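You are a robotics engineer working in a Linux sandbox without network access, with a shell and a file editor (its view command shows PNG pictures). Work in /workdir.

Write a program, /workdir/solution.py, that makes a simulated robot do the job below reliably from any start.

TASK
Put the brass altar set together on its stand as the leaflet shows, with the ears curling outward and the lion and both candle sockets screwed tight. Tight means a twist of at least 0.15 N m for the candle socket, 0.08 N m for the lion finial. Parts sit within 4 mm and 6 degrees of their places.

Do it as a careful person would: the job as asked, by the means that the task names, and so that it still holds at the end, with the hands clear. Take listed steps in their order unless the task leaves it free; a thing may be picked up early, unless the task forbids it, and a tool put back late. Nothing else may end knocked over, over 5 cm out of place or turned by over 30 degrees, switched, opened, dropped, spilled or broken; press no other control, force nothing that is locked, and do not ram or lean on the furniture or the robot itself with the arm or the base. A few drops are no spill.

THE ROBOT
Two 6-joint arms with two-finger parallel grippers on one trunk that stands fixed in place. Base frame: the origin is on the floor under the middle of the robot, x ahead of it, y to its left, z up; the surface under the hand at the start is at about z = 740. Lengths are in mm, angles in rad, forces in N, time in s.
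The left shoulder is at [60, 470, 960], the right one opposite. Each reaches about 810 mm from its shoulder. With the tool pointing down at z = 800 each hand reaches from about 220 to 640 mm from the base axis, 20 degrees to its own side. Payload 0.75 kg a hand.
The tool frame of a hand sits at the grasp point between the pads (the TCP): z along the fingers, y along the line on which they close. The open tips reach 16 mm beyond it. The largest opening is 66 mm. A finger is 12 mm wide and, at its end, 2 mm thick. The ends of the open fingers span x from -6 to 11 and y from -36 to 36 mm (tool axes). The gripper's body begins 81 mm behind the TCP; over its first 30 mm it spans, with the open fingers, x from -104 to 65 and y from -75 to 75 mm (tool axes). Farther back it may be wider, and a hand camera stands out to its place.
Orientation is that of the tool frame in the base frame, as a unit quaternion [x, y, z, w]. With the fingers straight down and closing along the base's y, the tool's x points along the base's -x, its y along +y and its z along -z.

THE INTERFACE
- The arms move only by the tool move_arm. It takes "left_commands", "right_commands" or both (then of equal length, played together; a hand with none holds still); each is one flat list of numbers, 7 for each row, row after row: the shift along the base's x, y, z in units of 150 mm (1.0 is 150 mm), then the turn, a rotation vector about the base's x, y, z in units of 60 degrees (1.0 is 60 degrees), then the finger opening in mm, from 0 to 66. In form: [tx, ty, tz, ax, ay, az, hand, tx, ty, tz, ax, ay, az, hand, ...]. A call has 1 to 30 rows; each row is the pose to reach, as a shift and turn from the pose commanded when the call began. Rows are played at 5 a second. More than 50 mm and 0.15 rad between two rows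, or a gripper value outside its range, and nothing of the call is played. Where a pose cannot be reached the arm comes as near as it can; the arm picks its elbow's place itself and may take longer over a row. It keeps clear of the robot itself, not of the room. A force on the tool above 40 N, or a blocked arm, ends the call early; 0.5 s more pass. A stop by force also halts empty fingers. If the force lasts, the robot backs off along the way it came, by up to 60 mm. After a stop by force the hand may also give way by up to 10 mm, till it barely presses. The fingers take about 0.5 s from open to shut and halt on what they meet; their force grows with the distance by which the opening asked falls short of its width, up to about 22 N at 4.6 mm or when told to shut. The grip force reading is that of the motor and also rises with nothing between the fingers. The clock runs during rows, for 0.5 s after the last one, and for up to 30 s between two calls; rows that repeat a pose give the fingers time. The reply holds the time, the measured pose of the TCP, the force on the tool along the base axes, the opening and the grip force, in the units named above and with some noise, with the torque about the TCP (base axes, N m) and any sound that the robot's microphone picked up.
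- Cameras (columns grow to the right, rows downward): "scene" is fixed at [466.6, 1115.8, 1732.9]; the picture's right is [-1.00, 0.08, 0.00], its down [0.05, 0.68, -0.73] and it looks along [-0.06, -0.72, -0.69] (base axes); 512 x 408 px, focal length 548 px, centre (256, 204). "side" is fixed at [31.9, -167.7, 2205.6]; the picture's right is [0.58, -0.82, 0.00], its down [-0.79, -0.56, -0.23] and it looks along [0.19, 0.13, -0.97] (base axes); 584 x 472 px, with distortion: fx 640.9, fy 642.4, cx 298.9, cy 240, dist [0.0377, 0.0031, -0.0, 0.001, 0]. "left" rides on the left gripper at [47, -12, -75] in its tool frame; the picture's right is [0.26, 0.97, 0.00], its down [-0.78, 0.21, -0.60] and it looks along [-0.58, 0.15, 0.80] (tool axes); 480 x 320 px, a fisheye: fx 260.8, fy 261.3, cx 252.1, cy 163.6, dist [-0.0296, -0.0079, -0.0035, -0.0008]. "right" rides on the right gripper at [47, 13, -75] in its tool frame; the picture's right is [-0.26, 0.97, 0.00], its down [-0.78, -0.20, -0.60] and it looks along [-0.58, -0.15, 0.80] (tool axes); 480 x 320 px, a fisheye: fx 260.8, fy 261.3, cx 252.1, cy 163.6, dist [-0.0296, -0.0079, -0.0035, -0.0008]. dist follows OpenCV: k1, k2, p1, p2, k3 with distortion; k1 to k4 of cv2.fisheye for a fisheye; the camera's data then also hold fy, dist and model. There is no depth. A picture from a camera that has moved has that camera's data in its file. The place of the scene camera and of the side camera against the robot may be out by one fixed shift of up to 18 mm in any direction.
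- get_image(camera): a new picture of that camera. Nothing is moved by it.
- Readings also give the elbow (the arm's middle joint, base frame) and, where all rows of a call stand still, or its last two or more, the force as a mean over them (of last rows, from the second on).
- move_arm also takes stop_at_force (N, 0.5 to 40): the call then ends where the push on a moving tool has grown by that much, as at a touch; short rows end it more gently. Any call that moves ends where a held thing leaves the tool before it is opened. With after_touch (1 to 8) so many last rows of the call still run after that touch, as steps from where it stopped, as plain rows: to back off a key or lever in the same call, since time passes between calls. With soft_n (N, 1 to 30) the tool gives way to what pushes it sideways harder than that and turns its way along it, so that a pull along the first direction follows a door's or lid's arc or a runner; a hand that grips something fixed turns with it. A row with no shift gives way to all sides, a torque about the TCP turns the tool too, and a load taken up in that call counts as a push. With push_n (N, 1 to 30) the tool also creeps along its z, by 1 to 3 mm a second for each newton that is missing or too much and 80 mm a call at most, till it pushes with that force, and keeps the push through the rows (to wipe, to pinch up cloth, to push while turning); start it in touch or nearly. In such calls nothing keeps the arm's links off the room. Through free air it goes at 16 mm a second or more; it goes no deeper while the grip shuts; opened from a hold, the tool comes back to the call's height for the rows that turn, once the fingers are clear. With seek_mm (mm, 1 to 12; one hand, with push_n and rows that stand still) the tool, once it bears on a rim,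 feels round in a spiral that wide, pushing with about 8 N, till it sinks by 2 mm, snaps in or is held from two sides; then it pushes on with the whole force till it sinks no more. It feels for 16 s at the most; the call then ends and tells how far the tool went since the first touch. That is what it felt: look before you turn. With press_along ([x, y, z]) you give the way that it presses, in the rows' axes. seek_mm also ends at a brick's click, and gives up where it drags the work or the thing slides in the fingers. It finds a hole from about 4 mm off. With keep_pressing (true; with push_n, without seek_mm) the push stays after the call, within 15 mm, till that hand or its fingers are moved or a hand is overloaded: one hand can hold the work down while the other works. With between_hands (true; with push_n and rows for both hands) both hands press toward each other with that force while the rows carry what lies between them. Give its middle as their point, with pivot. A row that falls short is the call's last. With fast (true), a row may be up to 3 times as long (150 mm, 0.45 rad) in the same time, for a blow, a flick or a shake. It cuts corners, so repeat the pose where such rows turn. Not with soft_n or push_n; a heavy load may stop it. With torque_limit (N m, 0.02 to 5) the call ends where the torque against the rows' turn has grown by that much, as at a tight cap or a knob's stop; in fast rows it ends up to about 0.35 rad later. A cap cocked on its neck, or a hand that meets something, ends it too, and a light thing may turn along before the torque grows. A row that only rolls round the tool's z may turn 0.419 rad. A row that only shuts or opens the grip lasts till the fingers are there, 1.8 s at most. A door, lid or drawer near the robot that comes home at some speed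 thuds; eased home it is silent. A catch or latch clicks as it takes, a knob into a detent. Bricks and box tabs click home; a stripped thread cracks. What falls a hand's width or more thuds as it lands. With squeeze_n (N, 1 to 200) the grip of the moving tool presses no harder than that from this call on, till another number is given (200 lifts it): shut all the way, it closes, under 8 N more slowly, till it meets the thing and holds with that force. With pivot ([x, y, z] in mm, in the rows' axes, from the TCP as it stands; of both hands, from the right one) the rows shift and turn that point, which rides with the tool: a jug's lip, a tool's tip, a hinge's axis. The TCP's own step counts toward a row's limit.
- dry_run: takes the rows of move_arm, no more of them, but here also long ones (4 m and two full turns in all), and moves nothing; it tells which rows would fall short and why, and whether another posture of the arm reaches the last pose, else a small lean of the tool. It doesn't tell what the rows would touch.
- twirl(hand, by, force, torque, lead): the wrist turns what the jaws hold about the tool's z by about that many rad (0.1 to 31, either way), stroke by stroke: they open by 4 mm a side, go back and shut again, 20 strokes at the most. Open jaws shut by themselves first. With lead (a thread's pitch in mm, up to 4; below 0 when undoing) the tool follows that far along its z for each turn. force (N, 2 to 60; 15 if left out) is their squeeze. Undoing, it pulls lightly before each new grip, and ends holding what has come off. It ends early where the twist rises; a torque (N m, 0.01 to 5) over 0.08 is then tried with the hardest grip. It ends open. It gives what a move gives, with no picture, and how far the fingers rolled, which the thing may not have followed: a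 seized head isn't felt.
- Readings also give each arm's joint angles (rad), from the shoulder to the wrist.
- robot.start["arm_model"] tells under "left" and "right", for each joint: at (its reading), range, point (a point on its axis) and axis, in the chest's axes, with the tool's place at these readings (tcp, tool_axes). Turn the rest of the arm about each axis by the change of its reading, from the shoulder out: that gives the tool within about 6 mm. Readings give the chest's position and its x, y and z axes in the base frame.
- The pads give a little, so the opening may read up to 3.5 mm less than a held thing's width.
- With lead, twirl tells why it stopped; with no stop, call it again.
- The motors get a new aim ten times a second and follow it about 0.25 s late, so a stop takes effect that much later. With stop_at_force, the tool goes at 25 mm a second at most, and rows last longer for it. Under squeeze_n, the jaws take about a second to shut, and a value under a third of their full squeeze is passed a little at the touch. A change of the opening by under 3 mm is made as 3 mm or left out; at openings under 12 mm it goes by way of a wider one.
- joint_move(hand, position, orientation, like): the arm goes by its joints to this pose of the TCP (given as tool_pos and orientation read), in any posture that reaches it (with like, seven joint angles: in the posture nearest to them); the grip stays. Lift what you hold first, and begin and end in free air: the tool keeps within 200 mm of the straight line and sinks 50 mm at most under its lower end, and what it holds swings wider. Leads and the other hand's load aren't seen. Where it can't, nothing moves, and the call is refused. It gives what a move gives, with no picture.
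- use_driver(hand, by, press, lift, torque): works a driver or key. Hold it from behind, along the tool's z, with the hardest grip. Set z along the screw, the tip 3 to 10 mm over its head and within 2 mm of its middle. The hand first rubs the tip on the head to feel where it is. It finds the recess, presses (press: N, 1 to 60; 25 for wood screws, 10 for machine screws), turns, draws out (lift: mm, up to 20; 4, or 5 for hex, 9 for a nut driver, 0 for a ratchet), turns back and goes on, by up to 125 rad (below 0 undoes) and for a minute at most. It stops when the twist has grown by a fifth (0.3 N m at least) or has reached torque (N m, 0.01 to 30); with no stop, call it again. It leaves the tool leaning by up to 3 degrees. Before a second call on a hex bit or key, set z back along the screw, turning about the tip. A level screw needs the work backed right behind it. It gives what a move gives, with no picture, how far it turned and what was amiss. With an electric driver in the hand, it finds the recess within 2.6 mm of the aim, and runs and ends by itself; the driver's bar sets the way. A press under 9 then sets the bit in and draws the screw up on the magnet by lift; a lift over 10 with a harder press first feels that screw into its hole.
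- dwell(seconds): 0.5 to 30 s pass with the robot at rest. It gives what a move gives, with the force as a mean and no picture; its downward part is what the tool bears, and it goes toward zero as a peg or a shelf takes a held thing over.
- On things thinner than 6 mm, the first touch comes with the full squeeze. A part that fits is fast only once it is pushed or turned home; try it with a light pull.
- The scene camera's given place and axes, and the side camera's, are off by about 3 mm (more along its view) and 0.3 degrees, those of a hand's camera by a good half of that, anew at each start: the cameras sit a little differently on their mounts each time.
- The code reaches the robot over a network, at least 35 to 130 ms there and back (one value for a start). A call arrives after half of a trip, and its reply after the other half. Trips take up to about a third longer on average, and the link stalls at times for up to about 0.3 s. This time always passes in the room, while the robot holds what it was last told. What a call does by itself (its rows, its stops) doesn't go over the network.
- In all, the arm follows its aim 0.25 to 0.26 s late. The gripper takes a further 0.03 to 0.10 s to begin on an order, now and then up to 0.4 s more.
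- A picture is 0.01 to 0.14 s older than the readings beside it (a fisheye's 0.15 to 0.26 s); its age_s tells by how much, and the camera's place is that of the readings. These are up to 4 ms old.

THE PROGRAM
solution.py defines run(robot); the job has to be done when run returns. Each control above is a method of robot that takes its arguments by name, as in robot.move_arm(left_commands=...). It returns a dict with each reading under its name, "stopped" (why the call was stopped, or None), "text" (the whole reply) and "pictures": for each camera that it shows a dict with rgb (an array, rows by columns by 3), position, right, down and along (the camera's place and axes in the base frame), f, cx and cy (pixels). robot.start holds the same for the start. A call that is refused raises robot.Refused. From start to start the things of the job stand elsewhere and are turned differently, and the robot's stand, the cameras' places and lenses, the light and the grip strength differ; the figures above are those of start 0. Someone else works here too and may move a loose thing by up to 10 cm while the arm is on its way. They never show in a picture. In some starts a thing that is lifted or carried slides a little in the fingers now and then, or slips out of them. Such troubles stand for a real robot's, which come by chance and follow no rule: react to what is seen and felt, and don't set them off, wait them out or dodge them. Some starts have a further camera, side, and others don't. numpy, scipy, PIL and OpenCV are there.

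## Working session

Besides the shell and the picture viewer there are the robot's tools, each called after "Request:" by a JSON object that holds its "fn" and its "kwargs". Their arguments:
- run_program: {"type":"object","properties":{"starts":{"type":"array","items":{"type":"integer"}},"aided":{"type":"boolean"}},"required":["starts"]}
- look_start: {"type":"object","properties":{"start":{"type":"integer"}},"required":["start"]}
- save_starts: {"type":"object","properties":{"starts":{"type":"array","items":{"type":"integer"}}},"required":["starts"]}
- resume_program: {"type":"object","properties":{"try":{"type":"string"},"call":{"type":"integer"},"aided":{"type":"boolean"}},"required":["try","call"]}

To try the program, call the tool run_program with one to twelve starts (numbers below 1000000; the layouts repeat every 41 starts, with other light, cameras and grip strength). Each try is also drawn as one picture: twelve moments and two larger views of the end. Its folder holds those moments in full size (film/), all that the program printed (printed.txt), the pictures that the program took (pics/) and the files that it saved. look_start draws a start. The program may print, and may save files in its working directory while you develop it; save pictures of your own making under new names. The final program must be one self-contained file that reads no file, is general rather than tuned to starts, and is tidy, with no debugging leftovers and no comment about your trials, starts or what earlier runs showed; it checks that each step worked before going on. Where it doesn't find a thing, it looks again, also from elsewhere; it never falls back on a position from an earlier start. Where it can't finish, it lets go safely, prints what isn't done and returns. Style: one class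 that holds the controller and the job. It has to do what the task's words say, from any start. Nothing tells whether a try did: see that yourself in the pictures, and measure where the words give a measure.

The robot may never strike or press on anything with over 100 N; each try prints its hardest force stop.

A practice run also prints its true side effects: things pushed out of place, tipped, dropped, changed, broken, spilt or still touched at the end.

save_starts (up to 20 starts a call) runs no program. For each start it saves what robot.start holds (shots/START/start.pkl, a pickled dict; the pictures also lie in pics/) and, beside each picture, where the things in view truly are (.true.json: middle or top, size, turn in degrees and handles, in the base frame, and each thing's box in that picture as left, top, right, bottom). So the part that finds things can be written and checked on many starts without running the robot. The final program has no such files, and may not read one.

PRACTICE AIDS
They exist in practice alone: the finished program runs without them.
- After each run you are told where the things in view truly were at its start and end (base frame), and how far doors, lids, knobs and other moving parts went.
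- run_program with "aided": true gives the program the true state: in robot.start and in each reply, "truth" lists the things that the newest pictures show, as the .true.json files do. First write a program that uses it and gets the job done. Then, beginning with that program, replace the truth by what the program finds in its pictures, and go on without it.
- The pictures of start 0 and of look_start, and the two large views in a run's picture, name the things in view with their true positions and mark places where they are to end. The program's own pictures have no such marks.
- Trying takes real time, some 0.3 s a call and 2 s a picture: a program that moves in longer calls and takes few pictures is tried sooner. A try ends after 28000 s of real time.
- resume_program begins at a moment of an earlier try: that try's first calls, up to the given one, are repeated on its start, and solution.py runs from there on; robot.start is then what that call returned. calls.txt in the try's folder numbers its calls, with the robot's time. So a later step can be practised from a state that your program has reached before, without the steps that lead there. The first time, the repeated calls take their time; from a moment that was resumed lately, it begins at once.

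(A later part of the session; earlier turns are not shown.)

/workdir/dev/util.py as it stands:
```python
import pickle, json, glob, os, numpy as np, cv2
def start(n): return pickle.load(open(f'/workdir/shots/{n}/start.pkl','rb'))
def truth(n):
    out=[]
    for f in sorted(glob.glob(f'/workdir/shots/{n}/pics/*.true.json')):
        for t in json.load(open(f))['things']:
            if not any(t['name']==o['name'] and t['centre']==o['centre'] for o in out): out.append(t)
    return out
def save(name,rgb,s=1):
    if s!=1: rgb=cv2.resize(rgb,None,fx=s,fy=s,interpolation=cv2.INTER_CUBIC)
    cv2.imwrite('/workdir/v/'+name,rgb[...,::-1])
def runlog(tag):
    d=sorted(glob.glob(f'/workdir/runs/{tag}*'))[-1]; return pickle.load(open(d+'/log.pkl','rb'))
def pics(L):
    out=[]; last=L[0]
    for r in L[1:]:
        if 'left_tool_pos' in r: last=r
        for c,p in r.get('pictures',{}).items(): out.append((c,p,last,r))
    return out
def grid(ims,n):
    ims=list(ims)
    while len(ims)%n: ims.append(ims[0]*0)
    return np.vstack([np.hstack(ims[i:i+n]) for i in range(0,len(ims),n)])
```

```bash
cd /workdir; sed -n 1,330p src/g_work.py
```

```text
    # ------------------------------------------------------------ looking

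    def survey(self):
        """Pictures of the whole table from both hands. Each further survey takes them from a little elsewhere."""
        cams, aside = [], self.rng.uniform(-4, 4, 6) * DEG * self.surveyed
        self.surveyed = True
        for arm, other in (self.arms, self.arms[::-1]):
            self.swing(other, [REST * MIRROR[other.hand]], opening=66)
            for q in SURVEY * MIRROR[arm.hand]:
                self.swing(arm, [q + aside], opening=66)
                cams.append(self.picture(arm))
        return cams

    def study(self, cams):
        if not self.find_stand(cams):
            raise RuntimeError("the stand isn't to be seen")
        self.search(cams)
        self.reabsorb(cams)
        self.search(cams)
        self.search(cams, split=True)
        self.map_room([self.pose_camera(cam) for cam in cams])

    def follow(self, cams, thing, reach):
        """Fits a thing to the last of these pictures. Where they bear it out clearly better after a shift within a
        reach, it is taken to have shifted. Notes how well they bear it out."""
        before, frame, start = self.belief(), PADS if thing.holder else pose(thing.T[:3, 3]), thing.T
        self.loosen([thing], 0.02 * SLIDE * bool(thing.holder) if reach is None else 0.07 * reach, frame)
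        self.absorb(cams[-1], [thing])
        stay = thing.proof = self.borne_out(cams, thing)
        if reach is None or stay > (0.9 if thing.holder else 0.55):
            return
        best = self.belief()
        self.believe(before)
        carrier, shape = self.tool(thing.holder) if thing.holder else np.eye(4), thing.form.mesh
        views = [self.pose_camera(cam, thing) for cam in cams]
        poses = [best_pose(views, shape, carrier @ start, carrier @ frame, reach, self.rng, 5)[0]]
        poses += [raised(carrier @ start, share * reach[5]) for share in (-1.4, -0.9, -0.45, 0.5, 1.1) if reach[5] > 2]
        if thing.holder:
            poses += [carrier @ about(frame, pose(turn=(0, side * reach[1], 0))) @ start for side in (-0.5, 0.5)]
        for T in poses:
            self.believe(before)
            self.put(thing, inverse(carrier) @ T, np.minimum(0.2 * reach, spread(3, 1.5)), thing.holder, frame)
            for cam in cams:
                self.absorb(cam, [thing])
            proof = self.borne_out(cams, thing)
            if proof > max(stay + 0.1 + 0.13 / len(cams), thing.proof, 0.25 * (reach is not FAR_SLIDE)):
                thing.proof, best = proof, self.belief()
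        self.believe(best)
        if thing.proof > stay: self.say("shifted", thing.kind, round(stay, 2), round(thing.proof, 2), twist_of(inverse(frame) @ thing.T @ inverse(start) @ frame) / spread(1, 1))  # dev

    def look(self, arm, thing=None, reach=None, also=()):
        """Takes a picture and learns from it; a thing may be sought in it within a reach. A loose thing that several
        pictures in a row don't show has been moved."""
        cam = self.picture(arm)
        self.absorb(cam, [other for other in self.things if other is not thing])
        if thing:
            self.follow([*also, cam], thing, reach)
        for other in self.things:
            if not (other is thing or other.lost or other.holder or other.seat or other.fit is None):
                other.missed = (other.missed + 1) * (other.fit < 0.15 and self.borne_out([cam], other) < 0.1)
                if other.missed > 2:
                    self.lose(other)
                    if other is self.stand:
                        raise RuntimeError("the stand has been moved")
        return cam

    def lose(self, thing):
        """Notes that a thing isn't where it was. The rack and what stands in it are lost together."""
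        self.say("lost", thing.kind, thing.T[:3, 3])  # dev
        rack = self.rack
        racked = [rack] + [other for other in self.things[2:] if not (other.lost or other.holder or rack.lost)
                           and (abs(carry(inverse(rack.T), other.T[:3, 3])) < (100, 20, 12)).all()]
        for other in racked if any(thing is other for other in racked) else [thing]:
            other.lost = True
        self.unseat(thing)

    def seek(self, thing):
        """Looks for a lost thing round the place where it was last, then all over the table, and then closely at
        whatever shows its colour."""
        cams, free = [], [arm for arm in self.arms if not arm.held]

        def seen_near(x, y):
            spot, lines = np.array([x, y, TABLE_Z + 20]), []
            for arm in sorted(free, key=lambda arm: length(SHOULDER[arm.hand][:3, 3] - spot)):
                self.park(self.other(arm))
                for steep in (1.0, 0.75, 0.75):
                    q = self.viewpoint(arm, [spot], lines[-2:], steep, 260.0)
                    if q is not None:
                        self.travel(arm, q, 66)
                        cams.append(self.look(arm))
                        lines.append(unit((spot - cams[-1].T[:3, 3]) * [1, 1, 0]))
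                if self.found(cams, thing):
                    return True
            return False

        if thing.T[0, 3] and seen_near(*thing.T[:2, 3]):
            return
        for arm in free[::-1]:
            self.park(self.other(arm))
            for q in SURVEY * MIRROR[arm.hand]:
                if self.route(arm, q, 66)[0] > -8:
                    self.travel(arm, q, 66)
                    cams.append(self.look(arm))
            if self.found(cams, thing):
                return
        blobs = self.blobs([self.pose_camera(cam) for cam in cams], (thing.form.stuff,), 7, False)
        if not any(seen_near(*blob.middle) for blob in sorted(blobs, key=lambda blob: -len(blob.cells))[:4]):
            raise RuntimeError(f"the {thing.kind} isn't to be seen")

    def found(self, cams, thing):
        for split in (False, True):
            if cams and thing.lost:
                self.search(cams, split)
        if not thing.lost: self.say("found", thing.kind, thing.T[:3, 3], "lean", round(lean_of(thing.T) / DEG))  # dev
        return not thing.lost

    # ------------------------------------------------------------ taking and placing

    def move(self, arm, *goals, **options):
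        """A straight move that has to get there."""
        stopped = self.line(arm, *goals, **options)
        if stopped or length(self.tool(arm)[:3, 3] - goals[-1][:3, 3]) > 9:
            raise RuntimeError(f"the {arm.hand} hand was stopped short")

    def settle(self, arm, target, within, tries=3):
        """Brings the tool to a pose, as closely as its readings tell."""
        for _ in range(tries):
            miss = twist_of(inverse(target) @ self.tool(arm))
            if length(miss[3:]) < within and length(miss[:3]) < 1.2 * within * DEG:
                break
            self.move(arm, target, speed=12.0)

    def leave(self, arm):
        """Takes a hand out of the narrow place that it is in."""
        steps, arm.way_out = arm.way_out, []
        goals = list(itertools.accumulate(steps, lambda T, step: raised(T, *step), initial=self.tool(arm)))[1:]
        if goals:
            self.line(arm, *goals, speed=10.0)

    def reach_for(self, arm, thing, grasp, width, up):
        """Brings the open fingers round a thing, to the tool pose grasp in its frame, and looks at it on the way."""
        reach = spread((0, 0, 15 * (thing.form.turns < 3)), (12, 12, 0))
        reach = SLIDE if thing.holder else 0.3 * reach if thing.seat else reach
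        known, back = self.where(thing), 35 if up else 45
        self.travel(arm, self.joints(arm, raised(known @ grasp, up, back)), opening_for(width))
        self.look(arm, thing, reach)
        self.say("near", thing.kind, round(thing.proof, 2), thing.fit and round(thing.fit, 2), "moved", twist_of(inverse(known) @ self.where(thing)) / spread(1, 1))  # dev
        self.check_place(thing, 0.35)
        self.settle(arm, raised(self.where(thing) @ grasp, up, back), 2.5)
        arm.way_out = [(up, back)]
        self.move(arm, self.where(thing) @ grasp, speed=10.0)
        self.look(arm, thing, 0.4 * reach)
        self.say("at", round(thing.proof, 2), thing.fit and round(thing.fit, 2), "off", twist_of(inverse(self.where(thing) @ grasp) @ self.tool(arm)) / spread(1, 1))  # dev
        self.check_place(thing, 0.1)
        self.settle(arm, self.where(thing) @ grasp, 1.0, 2)

    def check_place(self, thing, least):
        """Checks that the last picture has shown a thing at its place, by its edges and its colour."""
        if not thing.holder and thing.fit is not None and thing.proof + 0.5 * thing.fit < least:
            self.lose(thing)
            raise RuntimeError(f"the {thing.kind} is no longer where it was")

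    def shut(self, arm, thing, hold):
        """Shuts the fingers on a thing, and checks by their gap that they have it."""
        before = self.tool(arm)  # dev
        self.fingers(arm, 0)
        self.say("gap", arm.gap, "of", hold.width, "moved", twist_of(inverse(before) @ self.tool(arm))[3:])  # dev
        if not hold.least < arm.gap < hold.width + 6.5:
            raise RuntimeError(f"the fingers missed the {thing.kind}")

    def take_over(self, arm, thing, hold):
        """Notes that a thing now rides in the fingers, which have centred it."""
        T = inverse(self.tool(arm)) @ self.where(thing)
        T = at(y=-carry(T, hold.point)[1]) @ T
        self.put(thing, T, spread((1.0, 1.5, 2.0), (0.8, 0.3, 0.6)), arm, pose(carry(T, hold.point)))
        arm.held, arm.hold, arm.first_gap, arm.misses = thing, hold, arm.gap, 0

    def unseat(self, thing):
        if thing.seat:
            thing.seat.thing, thing.seat.done, thing.seat = None, False, None

    def left_behind(self, cam, thing, start):
        """Whether a picture shows a thing that was to be lifted rather at its start, with the fingers higher up on
        it."""
        before, holder, proof = self.belief(), thing.holder, thing.proof
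        if clearance(self.where(thing), np.r_[holder.hold.point, 1][None], placed(thing.form.solids, start)) > 0:
            return False
        self.set_down(thing, start, 3.0)
        self.follow([cam], thing, spread((2, 2, 0), (12, 12, 0)))
        if thing.proof > max(proof, 0.2) + 0.15:
            return True
        self.believe(before)
        thing.holder, thing.proof = holder, proof
        return False

    def pick(self, arm, thing, hold):
        costs, places = self.pick_costs(arm, thing, [hold])
        grasp, low = inverse(thing.T) @ places[costs.argmin()] @ hold.T, costs.min() == np.inf
        self.park(self.other(arm))
        self.shunned.append((thing, arm, hold))
        self.reach_for(arm, thing, grasp, hold.width, 0 if low else 35)
        self.shut(arm, thing, hold)
        start, seat = thing.T, thing.seat
        self.take_over(arm, thing, hold)
        self.unseat(thing)
        arm.way_out = [(-12, 45), (25, 0)] if low else [((seat.rise if seat else 15) + 20, 0)]
        if seat and seat.snug:
            return self.release(arm, seat)
        self.leave(arm)
        cam = self.look(arm, thing, SLIDE)
        self.say("held", round(thing.proof, 2), "in hand", twist_of(grasp @ thing.T) / spread(1, 1), "gap", arm.gap)  # dev
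        if thing.proof < 0.4 and self.left_behind(cam, thing, start):
            arm.held, arm.way_out = None, [(35, 35)]
            raise RuntimeError(f"the {thing.kind} slid through the fingers")
        self.shunned.pop()

    def slide(self, arm, thing, hold, turn, place):
        """Drags a thing to another place on the table, with most of its weight on the hand."""
        self.park(self.other(arm))
        self.shunned.append((thing, arm, hold))
        self.reach_for(arm, thing, turn @ hold.T, hold.width, 35)
        self.shut(arm, thing, hold)
        start, grasp = self.tool(arm), inverse(thing.T) @ self.tool(arm)
        arm.press = -6.0 * thing.form.kg
        self.line(arm, raised(start, 2), raised(place @ grasp, 2), speed=8.0, learn=False)
        self.say("slid", twist_of(inverse(place) @ self.tool(arm) @ inverse(grasp)) / spread(1, 1), "F", arm.force, "gap", arm.gap)  # dev
        arm.press, end = 0.0, self.tool(arm)
        self.line(arm, raised(end, start[2, 3] - end[2, 3] - 1), speed=5.0, learn=False)
        self.fingers(arm, opening_for(hold.width))
        T, known = self.tool(arm) @ inverse(grasp), thing.T
        self.set_down(thing, at(*T[:2, 3], known[2, 3], yaw_of(T @ inverse(known))) @ pose(-known[:3, 3]) @ known, 4.0)
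        self.leave(arm)
        self.look(arm, thing, spread((0, 0, 20), (15, 15, 0)))
        self.say("dragged", round(thing.proof, 2), twist_of(inverse(place) @ thing.T) / spread(1, 1))  # dev
        self.shunned.pop()

    def hand_over(self, arm, T, hold):
        """Holds a thing out at a pose, where the other hand takes it."""
        thing, taker = arm.held, self.other(arm)
        self.park(taker)
        self.travel(arm, self.joints(arm, T @ inverse(thing.T)))
        self.look(arm, thing, SLIDE)
        self.settle(arm, T @ inverse(thing.T), 3.0)
        self.reach_for(taker, thing, hold.T, hold.width, 0)
        self.shut(taker, thing, hold)
        taker.way_out, arm.way_out, arm.held = [], [(0, 45)], None
        self.take_over(taker, thing, hold)
        self.fingers(arm, opening_for(arm.hold.width))
        self.look(arm, thing, SLIDE)
        self.leave(arm)
        self.look(taker, thing, SLIDE)
        self.say("taken", round(thing.proof, 2), "in hand", twist_of(hold.T @ thing.T) / spread(1, 1), "gap", taker.gap)  # dev

    def check_load(self, arm):
        """Has the other hand see from the side how a thing sits in the fingers, where it may have slid far."""
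        thing, viewer = arm.held, self.other(arm)
        own, T = self.look(arm, thing), self.where(thing)
        points = [T[:3, 3], carry(T, thing.form.mesh.middle)]
        q = self.viewpoint(viewer, points, [unit(points[1] - own.T[:3, 3])], 0.3, 200.0)
        if q is not None:
            self.travel(viewer, q, 66)
            self.follow([own, self.look(viewer, thing, FAR_SLIDE, [own])], thing, SLIDE)
            self.say("load", round(thing.proof, 2), "moved", (self.where(thing) - T)[:3, 3])  # dev

    def offset(self, thing, seat):
        """Where a thing's foot is against its seat, along the base's axes."""
        return self.where(thing)[:3, 3] - self.goal(seat)[:3, 3]

    def over(self, seat, thing, height):
        """The tool pose that has the held thing at a height over its seat."""
        return raised(self.goal(seat) @ seat.turn @ inverse(thing.T), height)

    def align(self, arm, seat, lines):
        """Brings the held thing just over its seat's mouth, while the other hand watches from the side, across
        the lines of sight that have been used."""
        thing, viewer = arm.held, self.other(arm)
        self.look(arm, thing, SLIDE)
        self.settle(arm, self.over(seat, thing, seat.rise + 7), 1.5, 2)
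        own = self.look(arm, thing)
        foot = self.where(thing)[:3, 3]
        points = [foot + 4 * UP, foot - 11 * UP, carry(self.where(thing), thing.form.mesh.middle)]
        lines += [] if lines else [unit(foot - own.T[:3, 3])]
        q = self.viewpoint(viewer, points, lines[-2:], 0.3) if seat.base else None
        if q is not None:
            self.travel(viewer, q, 66)
            before, proof = self.offset(thing, seat), thing.proof  # dev
            cam = self.look(viewer, thing, SLIDE, [own])
            lines.append(unit(foot - cam.T[:3, 3]))
            self.say("view", round(proof, 2), round(thing.proof, 2), length(foot - cam.T[:3, 3]).round(), "cos", (lines[-1] @ lines[0]).round(2), "changed", self.offset(thing, seat) - before)  # dev
        for attempt in range(6):
            self.move(arm, *(self.over(seat, thing, seat.rise + gap) for gap in (10, 3)), speed=5.0, rest=3)
            self.look(arm if q is None or attempt % 2 else viewer, thing)
            self.say("hover", self.offset(thing, seat) - seat.rise * UP, "lean", (lean_of(self.where(thing)) / DEG).round(1))  # dev
            miss, tilt = length(self.offset(thing, seat)[:2]), lean_of(inverse(self.goal(seat)) @ self.where(thing))
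            if miss < seat.play * (1 + 0.1 * attempt) and tilt < (1.3 + 0.2 * attempt) * DEG:
                break

    def lower(self, arm, seat, height, speed):
        """Aims the held thing at a height over its seat, and returns the height that it is seen at. A threaded one
        that is seen beside its stud counts as not having entered."""
        thing = arm.held
        self.line(arm, self.over(seat, thing, height), speed=speed, learn=False)
        self.jog(seat)
        self.look(arm, thing, SLIDE)
        self.say("lowered", "off", self.offset(thing, seat), "lean", round(lean_of(self.where(thing)) / DEG, 1), "press", arm.press, "F", arm.force, "proof", round(thing.proof, 2))  # dev
        offset = self.offset(thing, seat)
        return seat.rise if seat.rest and length(offset[:2]) > 2.2 else offset[2]

    def place(self, arm, seat):
        """Sets the held thing into its seat, or down on the table."""
        thing, lines, depth = arm.held, [], seat.rise - seat.rest
        holds, arm.misses = [self.grip_on(thing)], arm.misses + 1
        costs = self.seat_costs(arm, thing, seat, holds) + self.sway(arm, thing, seat, holds, self.where(thing))
        seat.turn = self.turns_at(seat, thing)[costs[0].argmin()]
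        self.park(self.other(arm))
        self.travel(arm, self.joints(arm, self.over(seat, thing, seat.rise + 20)))
        for _ in range(4):
            arm.way_out = [(max(25, seat.rise + 15), 0)]
            self.align(arm, seat, lines)
            height = self.lower(arm, seat, seat.rise - min(9, depth + 3), 3.0)
            if not seat.base or height < seat.rise - min(3, depth / 2):
                self.park(self.other(arm))
                if depth < 7 or seat.snug or any(self.lower(arm, seat, -push, 8.0) < push / 2 + 3 for push in (3, 8)):
                    return self.release(arm, seat)
            self.line(arm, self.over(seat, thing, seat.rise + 8), speed=6.0, learn=False)
        arm.way_out = [(20, 0)]
        raise RuntimeError(f"the {thing.kind} doesn't go in")

    def press_home(self, arm, seat):
        """Presses the held thing straight down into a snug seat, harder whenever it sticks."""
```

```bash
cd /workdir; sed -n 330,640p src/g_work.py
```

```text
        """Presses the held thing straight down into a snug seat, harder whenever it sticks."""
        height, arm.press = self.offset(arm.held, seat)[2], 4.0
        for _ in range(10):
            if height < 1.5 or arm.press > 25:
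                break
            before, height = height, self.lower(arm, seat, max(height - 4, -2), 3.0)
            arm.press += 4.0 * (height > before - 2.5)
        arm.press = 0.0
        self.play(arm, arm.q[None], learn=False)
        if height > seat.rise - 3:
            raise RuntimeError(f"the {arm.held.kind} doesn't go in")

    def release(self, arm, seat):
        """Leaves the held thing in the seat that it has entered, and checks that it sits."""
        thing = arm.held
        if seat.snug:
            self.press_home(arm, seat)
        self.let_go(arm, seat)
        arm.way_out = [(35, 35)]
        self.leave(arm)
        self.look(arm, thing, spread(6, 6))
        self.say("left", "off", twist_of(inverse(self.goal(seat) @ seat.turn) @ self.where(thing)) / spread(1, 1), "proof", round(thing.proof, 2))  # dev
        arm.way_out = [(seat.rise - 30, 0)] * (seat.rise > 30)
        self.leave(arm)
        if seat.base:
            seat.done = self.sits(seat, arm) and not thing.form.thread
            seat.turn = at(yaw=yaw_of(inverse(self.goal(seat)) @ thing.T))
        elif thing.proof < 0.3:
            self.lose(thing)

    def put_aside(self, arm):
        """Lets go of a thing just over a free spot of the table, in the lowest attitude that the hand can manage."""
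        thing, count = arm.held, 3000
        spots = self.rng.choice(self.spare_places(thing, 40)[:, :3, 3], count)
        poses = pose(spots, Rotation.from_quat(self.rng.normal(size=(count, 4))).as_rotvec())
        poses = raised(poses, TABLE_Z + 4 - carry(poses, thing.form.balls[:, :3])[..., 2].min(1))
        costs = self.grip_costs(arm, thing, poses[None], [self.grip_on(thing)], 15, keep=400)[0, 0]
        if costs.min() == np.inf:
            raise RuntimeError(f"there is no place for the {thing.kind}")
        self.place(arm, spot_at(poses[np.argmin(costs + 0.1 * carry(poses, thing.form.mesh.middle)[:, 2])]))
        self.lose(thing)

    def let_go(self, arm, seat):
        """Opens the fingers. A thing that is in its seat comes to rest there, within its play."""
        thing, T, doubt = arm.held, self.where(arm.held), spread(2, 1.5)
        if seat.base:
            offset = self.offset(thing, seat)
            shift = np.r_[offset[:2] / max(1, length(offset[:2]) / 1.5), max(offset[2], 0) if seat.snug else seat.rest]
            T = at(*self.goal(seat)[:3, 3] + shift, yaw_of(T))
            tilt = 1.5 if thing.kind in ("ear", "candle") else 0.2
            doubt = spread((tilt, tilt, 1.5 * (thing.form.turns < 3)), (0.9, 0.9, 0.4 + seat.snug))
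            thing.seat, seat.thing, seat.turned, seat.run = seat, thing, 0.0, 0.0
        arm.held = None
        self.put(thing, T, doubt, frame=pose(T[:3, 3]))
        self.jog(seat)
        self.fingers(arm, opening_for(arm.hold.width))

    def jog(self, seat):
        """Allows that the things under a seat have been pushed about in their play, together and singly."""
        bases = self.bases_of(seat)
        for base in bases:
            self.loosen([base], spread((0.03, 0.03, 0.2 * (base.form.turns < 3)), (0.2, 0.2, 0.03)))
        stack = sorted((base for base in bases if base.kind != "stand"), key=lambda base: base.T[2, 3])
        if stack:
            self.loosen(stack, spread((0.15, 0.15, 0.6 * (stack[0].form.turns < 3)), (0.5, 0.5, 0.03)))

    def sits(self, seat, arm):
        """Whether a part is seen to sit in its seat. In doubt, a hand looks at it from elsewhere."""
        thing, lines = seat.thing, []
        for _ in range(3):
            offset, upright = self.offset(thing, seat), lean_of(thing.T) < 5 * DEG
            if thing.proof > 0.2 and upright and length(offset[:2]) < 3.5 and offset[2] < seat.rest + 3:
                return True
            top = carry(thing.T, thing.form.mesh.V.max(0) * UP)
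            q = self.viewpoint(arm, [top], lines, 0.5) if len(lines) < 2 else None
            if q is not None:
                self.travel(arm, q, 66)
                lines.append(unit(top - self.look(arm, thing, spread(6, 6)).T[:3, 3]))
                self.say("checked", thing.kind, round(thing.proof, 2), self.offset(thing, seat), round(lean_of(thing.T) / DEG, 1))  # dev
        if thing.proof < 0.2:
            self.lose(thing)
        return False

    # ------------------------------------------------------------ screwing

    def turn(self, arm, axis, angle, speed, **options):
        """Turns the tool clockwise about an upright axis. Returns why it stopped and how far it turned."""
        start = self.tool(arm)
        way = self.joints(arm, about(axis, at(yaw=-np.linspace(0, angle, 60))) @ start)
        stopped = self.play(arm, self.paced(arm, np.unwrap(way, axis=0), speed), learn=False, **options)
        return stopped, (20 * DEG - yaw_of(self.tool(arm) @ inverse(start))) % (2 * np.pi) - 20 * DEG

    def stroke(self, arm, thing, span, left, drags, steps, need):
        """Turns a gripped part by up to an angle while pressing on it. It goes in small steps, so many at first and
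        whenever the twist rises. Drags collects the wrist's twists while the part runs freely. Returns the angle,
        and the twist if the part took what is needed with nothing left of its thread: a leaning hand may bind
        earlier."""
        thread, axis, start = thing.form.thread, pose(thing.T[:3, 3]), self.tool(arm)[2, 3]
        turned, twists, borne, firm = 0.0, [], [0.0, 0.0], False
        press, late = thread.press[0] + 3 * bool(steps), left < span + 180 * DEG
        while span - turned > 3 * DEG and not firm:
            arm.press = min(press + 2 * sum(twist > 0.08 for twist in twists), thread.press[1])
            if steps:
                stopped, angle = self.turn(arm, axis, 3.5 * DEG, 12.0, rest=1)
            else:
                stopped, angle = self.turn(arm, axis, min(span - turned, 180 * DEG), 38.0, rest=1,
                                           torque_limit=0.07 if late else 0.2)
            along = -self.tool(arm)[:3, 2]
            turned += angle
            twists.append((arm.torque @ along - np.median(drags)) / along[2])
            borne.append(min(twists[-1], thread.purchase * (arm.force[2] + 8)))
            ended = turned > left - 10 * DEG
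            firm = twists[-1] > 0.45 or ended and np.mean(borne[-3:]) > need
            self.say("turned", round(turned / DEG), "of", round(left / DEG), "twist", round(twists[-1], 2), "F", arm.force[2], "gap", arm.gap, "z", round(self.tool(arm)[2, 3] - axis[2, 3], 1))  # dev
            if (stopped and "torque" not in stopped or arm.gap < thread.holds[0].width - 5
                    or self.tool(arm)[2, 3] < start - 9):
                break
            if not stopped and not steps and not late:
                drags.append(arm.torque @ along)
            steps = 3 if stopped or twists[-1] > 0.07 else max(steps - 1, 0)
        arm.press = 0.0
        self.play(arm, arm.q[None], learn=False, rest=1)
        return turned, max(borne[-1], np.mean(borne[-3:])) if firm and ended else 0.0

    def thread_left(self, seat):
        """The most that a part may still have to run down its thread. One that faces a way shows it exactly. The
        longer the hand has turned beyond the thread's length, the sooner its end is believed."""
        turns = seat.thing.form.thread.turns
        if seat.thing.form.turns == 1:
            seat.run -= wrap(seat.run + yaw_of(inverse(self.goal(seat) @ seat.turn) @ seat.thing.T))
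        return 2 * np.pi * turns - seat.run - np.interp(seat.turned - turns, (0.5, 1.5), (0, 30 * DEG))

    def on_thread(self, seat):
        """Whether a part stands on its thread and, if it has been turned for a while, has gone down it."""
        if not (seat.thing and seat.thing.form.thread):
            return False
        offset = self.offset(seat.thing, seat)
        return length(offset[:2]) < 8 if offset[2] < seat.rest - 1 else length(offset[:2]) < 3.5 and seat.turned < 3

    def screw(self, seat):
        """Screws the part that stands on its thread down, stroke by stroke, until it takes a firm twist at the
        thread's end, and does so again with a new grip. There a whole candlestick turns along, which limits the
        twist."""
        thing, thread, faces = seat.thing, seat.thing.form.thread, seat.thing.form.turns == 1
        arm, hold, yaws = self.best_stroke(seat)
        self.say("screw", arm.hand, "pitch", np.round(lean_of(hold.T @ DOWN) / DEG), "span", round((yaws[0] - yaws[-1]) / DEG))  # dev
        self.park(self.other(arm))
        drags, firm, binds, last, reach = [0.1], 0, 0, None, spread((0, 0, 25 * faces), (2, 2, 2))
        limit = max(seat.turned, thread.turns) + 2
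        while firm < 2:
            if seat.turned > limit or binds > 2 or not self.on_thread(seat):
                raise RuntimeError(f"the {thing.kind} doesn't get tight")
            first = 0
            if thread.flats is not None:
                off = abs(wrap(yaws[:-6, None] - yaw_of(thing.T) - thread.flats, np.pi)).min(1)
                first = np.argmin(np.maximum(off, 8 * DEG) + 0.12 * (yaws[0] - yaws[:-6]))
            poses = pose(thing.T[:3, 3]) @ at(yaw=yaws) @ hold.T
            if last is not None:
                way = self.joints(arm, poses[first:max(last, first) + 1][::-1])
                self.swing(arm, way, 42.0)
                self.look(arm, thing, reach)
                self.say("stroke", "off", self.offset(thing, seat), "yaw", round(yaw_of(thing.T) / DEG), "total", round(seat.turned * 360), "left", round(self.thread_left(seat) / DEG), "proof", round(thing.proof, 2))  # dev
                self.settle(arm, pose(thing.T[:3, 3]) @ at(yaw=yaws[first]) @ hold.T, 1.2, 2)
            else:
                self.reach_for(arm, thing, inverse(thing.T) @ poses[first], hold.width + 2, 35)
            self.shut(arm, thing, hold)
            left, beyond = self.thread_left(seat), seat.turned - thread.turns
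            angle, twist = self.stroke(arm, thing, yaws[first] - yaws[-1], left, drags, 5 * (left < 30 * DEG),
                                       np.interp(beyond, (0.3, 0.9), thread.firm))
            firm = firm * (angle < 50 * DEG or beyond > 0.2) + (twist > 0)
            binds = (binds + 1) * (angle < 15 * DEG and not twist)
            self.fingers(arm, opening_for(hold.width + 2), 2)
            last = min(first + int(angle / (5 * DEG)), len(yaws) - 1)
            run = np.clip(angle - LOST_MOTION * (not faces), 0, max(left, 0))
            seat.turned, seat.run = seat.turned + max(angle, 20 * DEG) / (2 * np.pi), seat.run + run
            thing.T = thing.T @ at(z=-run / (2 * np.pi), yaw=-run * faces)
            self.loosen([thing], spread((0.2, 0.2, 8 * faces), (0.5, 0.5, 0.25)))
            self.jog(seat)
        self.leave(arm)
        self.look(arm, thing, reach)
        self.say("tight", "total", round(seat.turned * 360), "off", self.offset(thing, seat), "yaw", round(yaw_of(thing.T) / DEG), "left", round(self.thread_left(seat) / DEG, 1))  # dev
        home = self.thread_left(seat) < 5 * DEG or not faces
        seat.done = self.sits(seat, arm) and self.offset(thing, seat)[2] < 2 and home
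        if seat.done:
            print(f"The {thing.kind} went down {seat.run / (2 * np.pi):.2f} turns and took {twist:.2f} N m.")

    # ------------------------------------------------------------ the job

    def next_leg(self, seats):
        """A thing for one of these seats, which are for one kind of part, and its first leg."""
        things = [thing for thing in self.all_of(seats[0].kind) if not (thing.seat and thing.seat.done or thing.lost)]
        legs = [[self.plan(thing, seat, relay=False) for seat in seats] for thing in things]
        pairings = [list(zip(range(len(things)), order)) for order in itertools.permutations(range(len(seats)))]
        pairs = min(pairings, key=lambda pairs: sum(min(legs[t][s].cost, 12) for t, s in pairs))
        t, s = min(pairs, key=lambda pair: (not things[pair[0]].holder, not things[pair[0]].seat,
                                            legs[pair[0]][pair[1]].cost))
        return things[t], self.plan(things[t], seats[s]) if legs[t][s].cost > RELAY_COST + 1.5 else legs[t][s]

    def carry_out(self, thing, leg):
        """Takes a thing along a leg of its way, unless it sits so in the fingers that the leg needs a new plan."""
        if leg.cost == np.inf and thing.holder:
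            return self.put_aside(thing.holder)
        if leg.cost == np.inf:
            raise RuntimeError(f"no hand can bring the {thing.kind} to its place")
        self.say("leg", thing.kind, leg.arm.hand, "cost", round(leg.cost, 2), "pitch", np.round(lean_of(leg.hold.T @ DOWN) / DEG), "width", leg.hold.width, "swap" if hasattr(leg, "swap") else "slide" if hasattr(leg, "slide") else "relay" if leg.seat.base is None else "")  # dev
        if hasattr(leg, "slide"):
            return self.slide(leg.arm, thing, leg.hold, *leg.slide)
        picked = not thing.holder
        if picked:
            self.pick(leg.arm, thing, leg.hold)
        if not thing.holder:
            return
        if hasattr(leg, "swap"):
            self.hand_over(leg.arm, *leg.swap)
        elif not picked or self.seat_costs(leg.arm, thing, leg.seat, [self.grip_on(thing)]).min() < leg.cost + 2:
            self.place(leg.arm, leg.seat)
        else:
            self.shunned.append((thing, leg.arm, leg.hold))

    def hemmed_in(self):
        """A loose thing that the parts before it would put out of reach, and its leg to a better place."""
        for thing in self.things[2:]:
            if not (thing.lost or thing.seat or thing.kind == "ear"):
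                last = max(k for k, seat in enumerate(self.seats) if seat.kind == thing.kind)
                ghosts = [entry for seat in self.seats[:last] if not seat.thing
                          for entry in placed(KINDS[seat.kind].solids, self.goal(seat))]
                holds = thing.form.holds
                with self.supposing(ghosts):
                    later = min((self.pick_costs(arm, thing, holds)[0].min(1) + [hold.cost for hold in holds]).min()
                                for arm in self.arms)
                leg = self.plan(thing, None, ghosts=ghosts) if later > 4.5 and ghosts else None
                if leg and leg.cost < later + RELAY_COST:
                    return thing, leg
        return None

    def step(self):
        """Does the next piece of the job."""
        if self.room is None:
            return self.study(self.survey())
        kind = next(seat.kind for seat in self.seats if not seat.done)
        seats = [seat for seat in self.seats if seat.kind == kind and not seat.done]
        held = next((arm.held for arm in self.arms if arm.held), None)
        needed = {seat.kind for seat in self.seats if not seat.done}
        lost = [thing for thing in self.things if thing.lost and thing.kind in needed]
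        loose = [seat for seat in seats if self.on_thread(seat)]
        self.mark(kind)  # dev
        if self.stand.lost:
            self.seek(self.stand)
        elif held:
            if held.holder.misses:
                self.check_load(held.holder)
            self.carry_out(*(self.next_leg(seats) if held.kind == kind else (held, self.plan(held, None))))
        elif lost:
            self.seek(lost[0])
        elif loose:
            self.screw(loose[0])
        else:
            self.carry_out(*(kind in ("burner", "foot") and self.hemmed_in() or self.next_leg(seats)))

    def recover(self):
        """Brings the hands out of where something went wrong."""
        for arm in self.arms:
            arm.press = 0.0
            if not arm.held and arm.opening < 1:
                self.fingers(arm, opening_for(max(arm.gap, arm.hold.width if arm.hold else 0)))
            self.leave(arm)

    def attempt(self, action):
        """Gets the hands free and does something. Returns whether that went well."""
        try:
            self.recover()
            action()
            return True
        except (RuntimeError, ValueError, self.robot.Refused) as mishap:
            print(f"Setback: {mishap}.")
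            self.say("SETBACK", mishap)  # dev
            return False

    def stand_back(self):
        """Sets down what is still held and takes both hands away."""
        for arm in self.arms:
            while arm.held:
                self.carry_out(arm.held, self.plan(arm.held, None))
        for arm in self.arms:
            self.park(arm)

    def work(self):
        most, tries = 0, 0
        while tries < TRIES and not all(seat.done for seat in self.seats):
            self.attempt(self.step)
            done = sum(seat.done for seat in self.seats)
            most, tries = max(most, done), (tries + 1) * (done <= most)
        if self.room is not None:
            any(self.attempt(self.stand_back) for _ in range(3))
        undone = [seat.kind for seat in self.seats if not seat.done]
        print("Not done: " + ", ".join(undone) + "." if undone else "The altar set is together.")


def run(robot):
    AltarJob(robot).work()
```

```bash
cd /workdir/dev; cat tilts.py; cat off.py | head -80; ls ../runs/042_start118 | head -40; ls ../runs/042_start118/film ../runs/042_start118/pics | head -30
```

```text
"""python tilts.py RUN: the last true tilt of each part that isn't upright."""
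from off import *
for d in sorted(glob.glob(f'/workdir/runs/{sys.argv[1]}_*')):
    calls,seen=log(d.split('/')[-1]); last={}
    for n in sorted(calls):
        for t in calls[n][2].get('truth') or []:
            if t['centre'][2]>810 and n>max(calls)-400:
                key=(NAMES[t['name']],round(t['centre'][2]/8),t['centre'][1]>[x for x in calls[0][2]['truth'] if x['name']=='altar stand'][0]['centre'][1])
                last[key[0],key[2]]=t['tilt']
    print(d.split('/')[-1],len(last),[(k[0],v) for k,v in last.items() if v>2])
import sys; sys.path[:0]=['/workdir/build','/workdir/dev']
from prog import *
from util import save, grid, truth, start
import glob, zlib
exec(open('/workdir/dev/wrap.py').read().split('def run(')[0])
NAMES={'altar stand':'stand','candlestick foot':'foot','brass baluster':'baluster','wax catcher':'catcher','brass sleeve':'sleeve','altar candle':'candle','brass incense burner':'burner','burner ear':'ear','burner lid':'lid','candle socket':'socket','lion finial':'lion'}
def folder(tag): return sorted(glob.glob(f'/workdir/runs/{tag}*'),key=len)[0] if not os.path.isdir(f'/workdir/runs/{tag}') else f'/workdir/runs/{tag}'
def log(tag):
    calls={}; seen={}
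    with open(folder(tag)+'/log.pkl','rb') as f:
        while True:
            try: r=pickle.load(f)
            except Exception: break
            if r[0]=='call': calls[r[1]]=r[2:]
            else: seen[r[1]]=r[2:]
    return calls,seen
def unpack(r):
    r=dict(r); r['pictures']={c:{**p,'rgb':cv2.imdecode(p['rgb'],1)} for c,p in r['pictures'].items()}; return r
class Replay:
    Refused=RuntimeError
    def __init__(s,calls,count=0): s.calls=calls; s.count=count; s.start=unpack(calls[min(calls)][2]); s.clock=0
    def __getattr__(s,name):
        if name in('f','old'): raise AttributeError
        def call(**k):
            s.count+=1; assert s.calls[s.count][0]==name,(s.count,name); return unpack(s.calls[s.count][2])
        return call
class Off(Dev):
    def mark(s,*a): pass
def state(tag,n):
    job=Off.__new__(Off); job.restore(zlib.decompress(open(f'{folder(tag)}/state_{n}.z','rb').read())); job.robot=Replay(log(tag)[0],n); return job
def surveyed(tag):
    job=Off(Replay(log(tag)[0])); return job,job.survey()
def compare(job,tr):
    st=job.things[0]; ts=[t for t in tr if t['name']=='altar stand'][0]
    d=np.array(ts['centre'])[:2]-st.T[:2,3]; out=f'shift {d.round(1)} dyaw {wrap(ts["yaw"]-yaw_of(st.T)/DEG,180):.2f} '
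    for t in job.things[1:]:
        if t.lost: out+=f' {t.kind}:LOST'; continue
        c=[x for x in tr if NAMES[x['name']]==t.kind]
        if not c: continue
        V=t.form.mesh.V; mid=carry(job.where(t),(V.min(0)+V.max(0))/2)
        e=min((np.array(x['centre'])[:2]-mid[:2]-d for x in c),key=length)
        out+=f' {t.kind[:3]}:{length(e):.1f}'
    return out
def overlay(p,bodies,s=2,colors=None):
    cam=read_camera(p); im=cv2.resize(np.array(p['rgb']),None,fx=s,fy=s,interpolation=cv2.INTER_CUBIC)
    e=visible_edges(cam,bodies,range(len(bodies)),2.5)
    if e is not None:
        for (u,v),b in zip(e.uv,e.body):
            cv2.circle(im,(int((u+.5)*s*4),int((v+.5)*s*4)),2 if s<3 else 4,(0,255,0) if bodies[b][0] in FINGERS[:0] or any(bodies[b][0] is f for f in FINGERS) else (255,0,255),-1,shift=2)
    return im
def shot(L,n,s=2,before=False,plain=False):
    calls,seen=L; p=list(unpack(calls[n][2])['pictures'].values())[0]
    if plain or n not in seen: im=cv2.resize(np.array(p['rgb']),None,fx=s,fy=s,interpolation=cv2.INTER_CUBIC)
    else:
        hand,T,F,th=seen[n]
        im=overlay(p,list(zip(FINGERS*2,F))+[(KINDS[k].mesh,b if before else a) for k,b,a,fit,held in th if b is not None or not before],s)
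    cv2.putText(im,str(n),(5,18),0,.6,(255,255,0),2); return im
def topview(job,s=4):
    h=(job.room<1).sum(2)*8; im=np.zeros(h.shape+(3,),np.uint8); im[...,1]=np.clip(job.bare,0,60)*1.5+30*(job.bare>0); im[...,0]=np.clip(h*0.7+60*(h>0),0,255)
    im=cv2.resize(im,None,fx=s,fy=s,interpolation=cv2.INTER_NEAREST)
    for t in job.things:
        if t.lost: continue
        P=carry(job.where(t),t.form.mesh.V); uv=((P[:,:2]-GRID[0,0])/8+.5)[:,::-1]*s
        cv2.polylines(im,[cv2.convexHull(uv.astype(np.int32))],True,(255,255,0),1)
    return np.ascontiguousarray(im[::-1,::-1])
PAL=np.array([(0,0,0),(255,220,0),(120,60,20),(255,0,0),(255,170,140),(60,60,60),(0,160,160),(0,0,255)])
def classes(cam): return np.clip(np.tensordot(cam.stuff/255,PAL,(0,0)),0,255).astype(np.uint8)
import re
def notes(r): return [l[:220] for l in r['text'].split('\n') if not re.match(r'(left|right)(_| joints allow)|clock|chest',l)]
def qof(r,h): return np.array(r[h+'_joint angles'])[JOINTS]*SENSE[h]
calls.txt
film
film.png
log.pkl
pics
printed.txt
said.txt
solution.py
state_111.z
state_128.z
state_143.z
state_149.z
state_177.z
state_190.z
state_201.z
state_225.z
state_243.z
state_270.z
state_301.z
state_315.z
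state_321.z
state_348.z
state_375.z
state_38.z
state_388.z
state_394.z
state_419.z
state_448.z
state_475.z
state_502.z
state_517.z
state_523.z
state_549.z
state_572.z
state_590.z
state_598.z
state_63.z
state_630.z
state_679.z
state_705.z
../runs/042_start118/film:
00_0s.png
01_41s.png
02_116s.png
03_176s.png
04_252s.png
05_355s.png
06_561s.png
07_774s.png
08_1007s.png
09_1180s.png
10_1382s.png
11_1597s.png

../runs/042_start118/pics:
000_left.json
000_left.png
000_right.json
000_right.png
000_scene.json
000_scene.png
000_side.json
000_side.png
004_left.json
004_left.png
006_left.json
006_left.png
009_left.json
009_left.png
011_left.json
```

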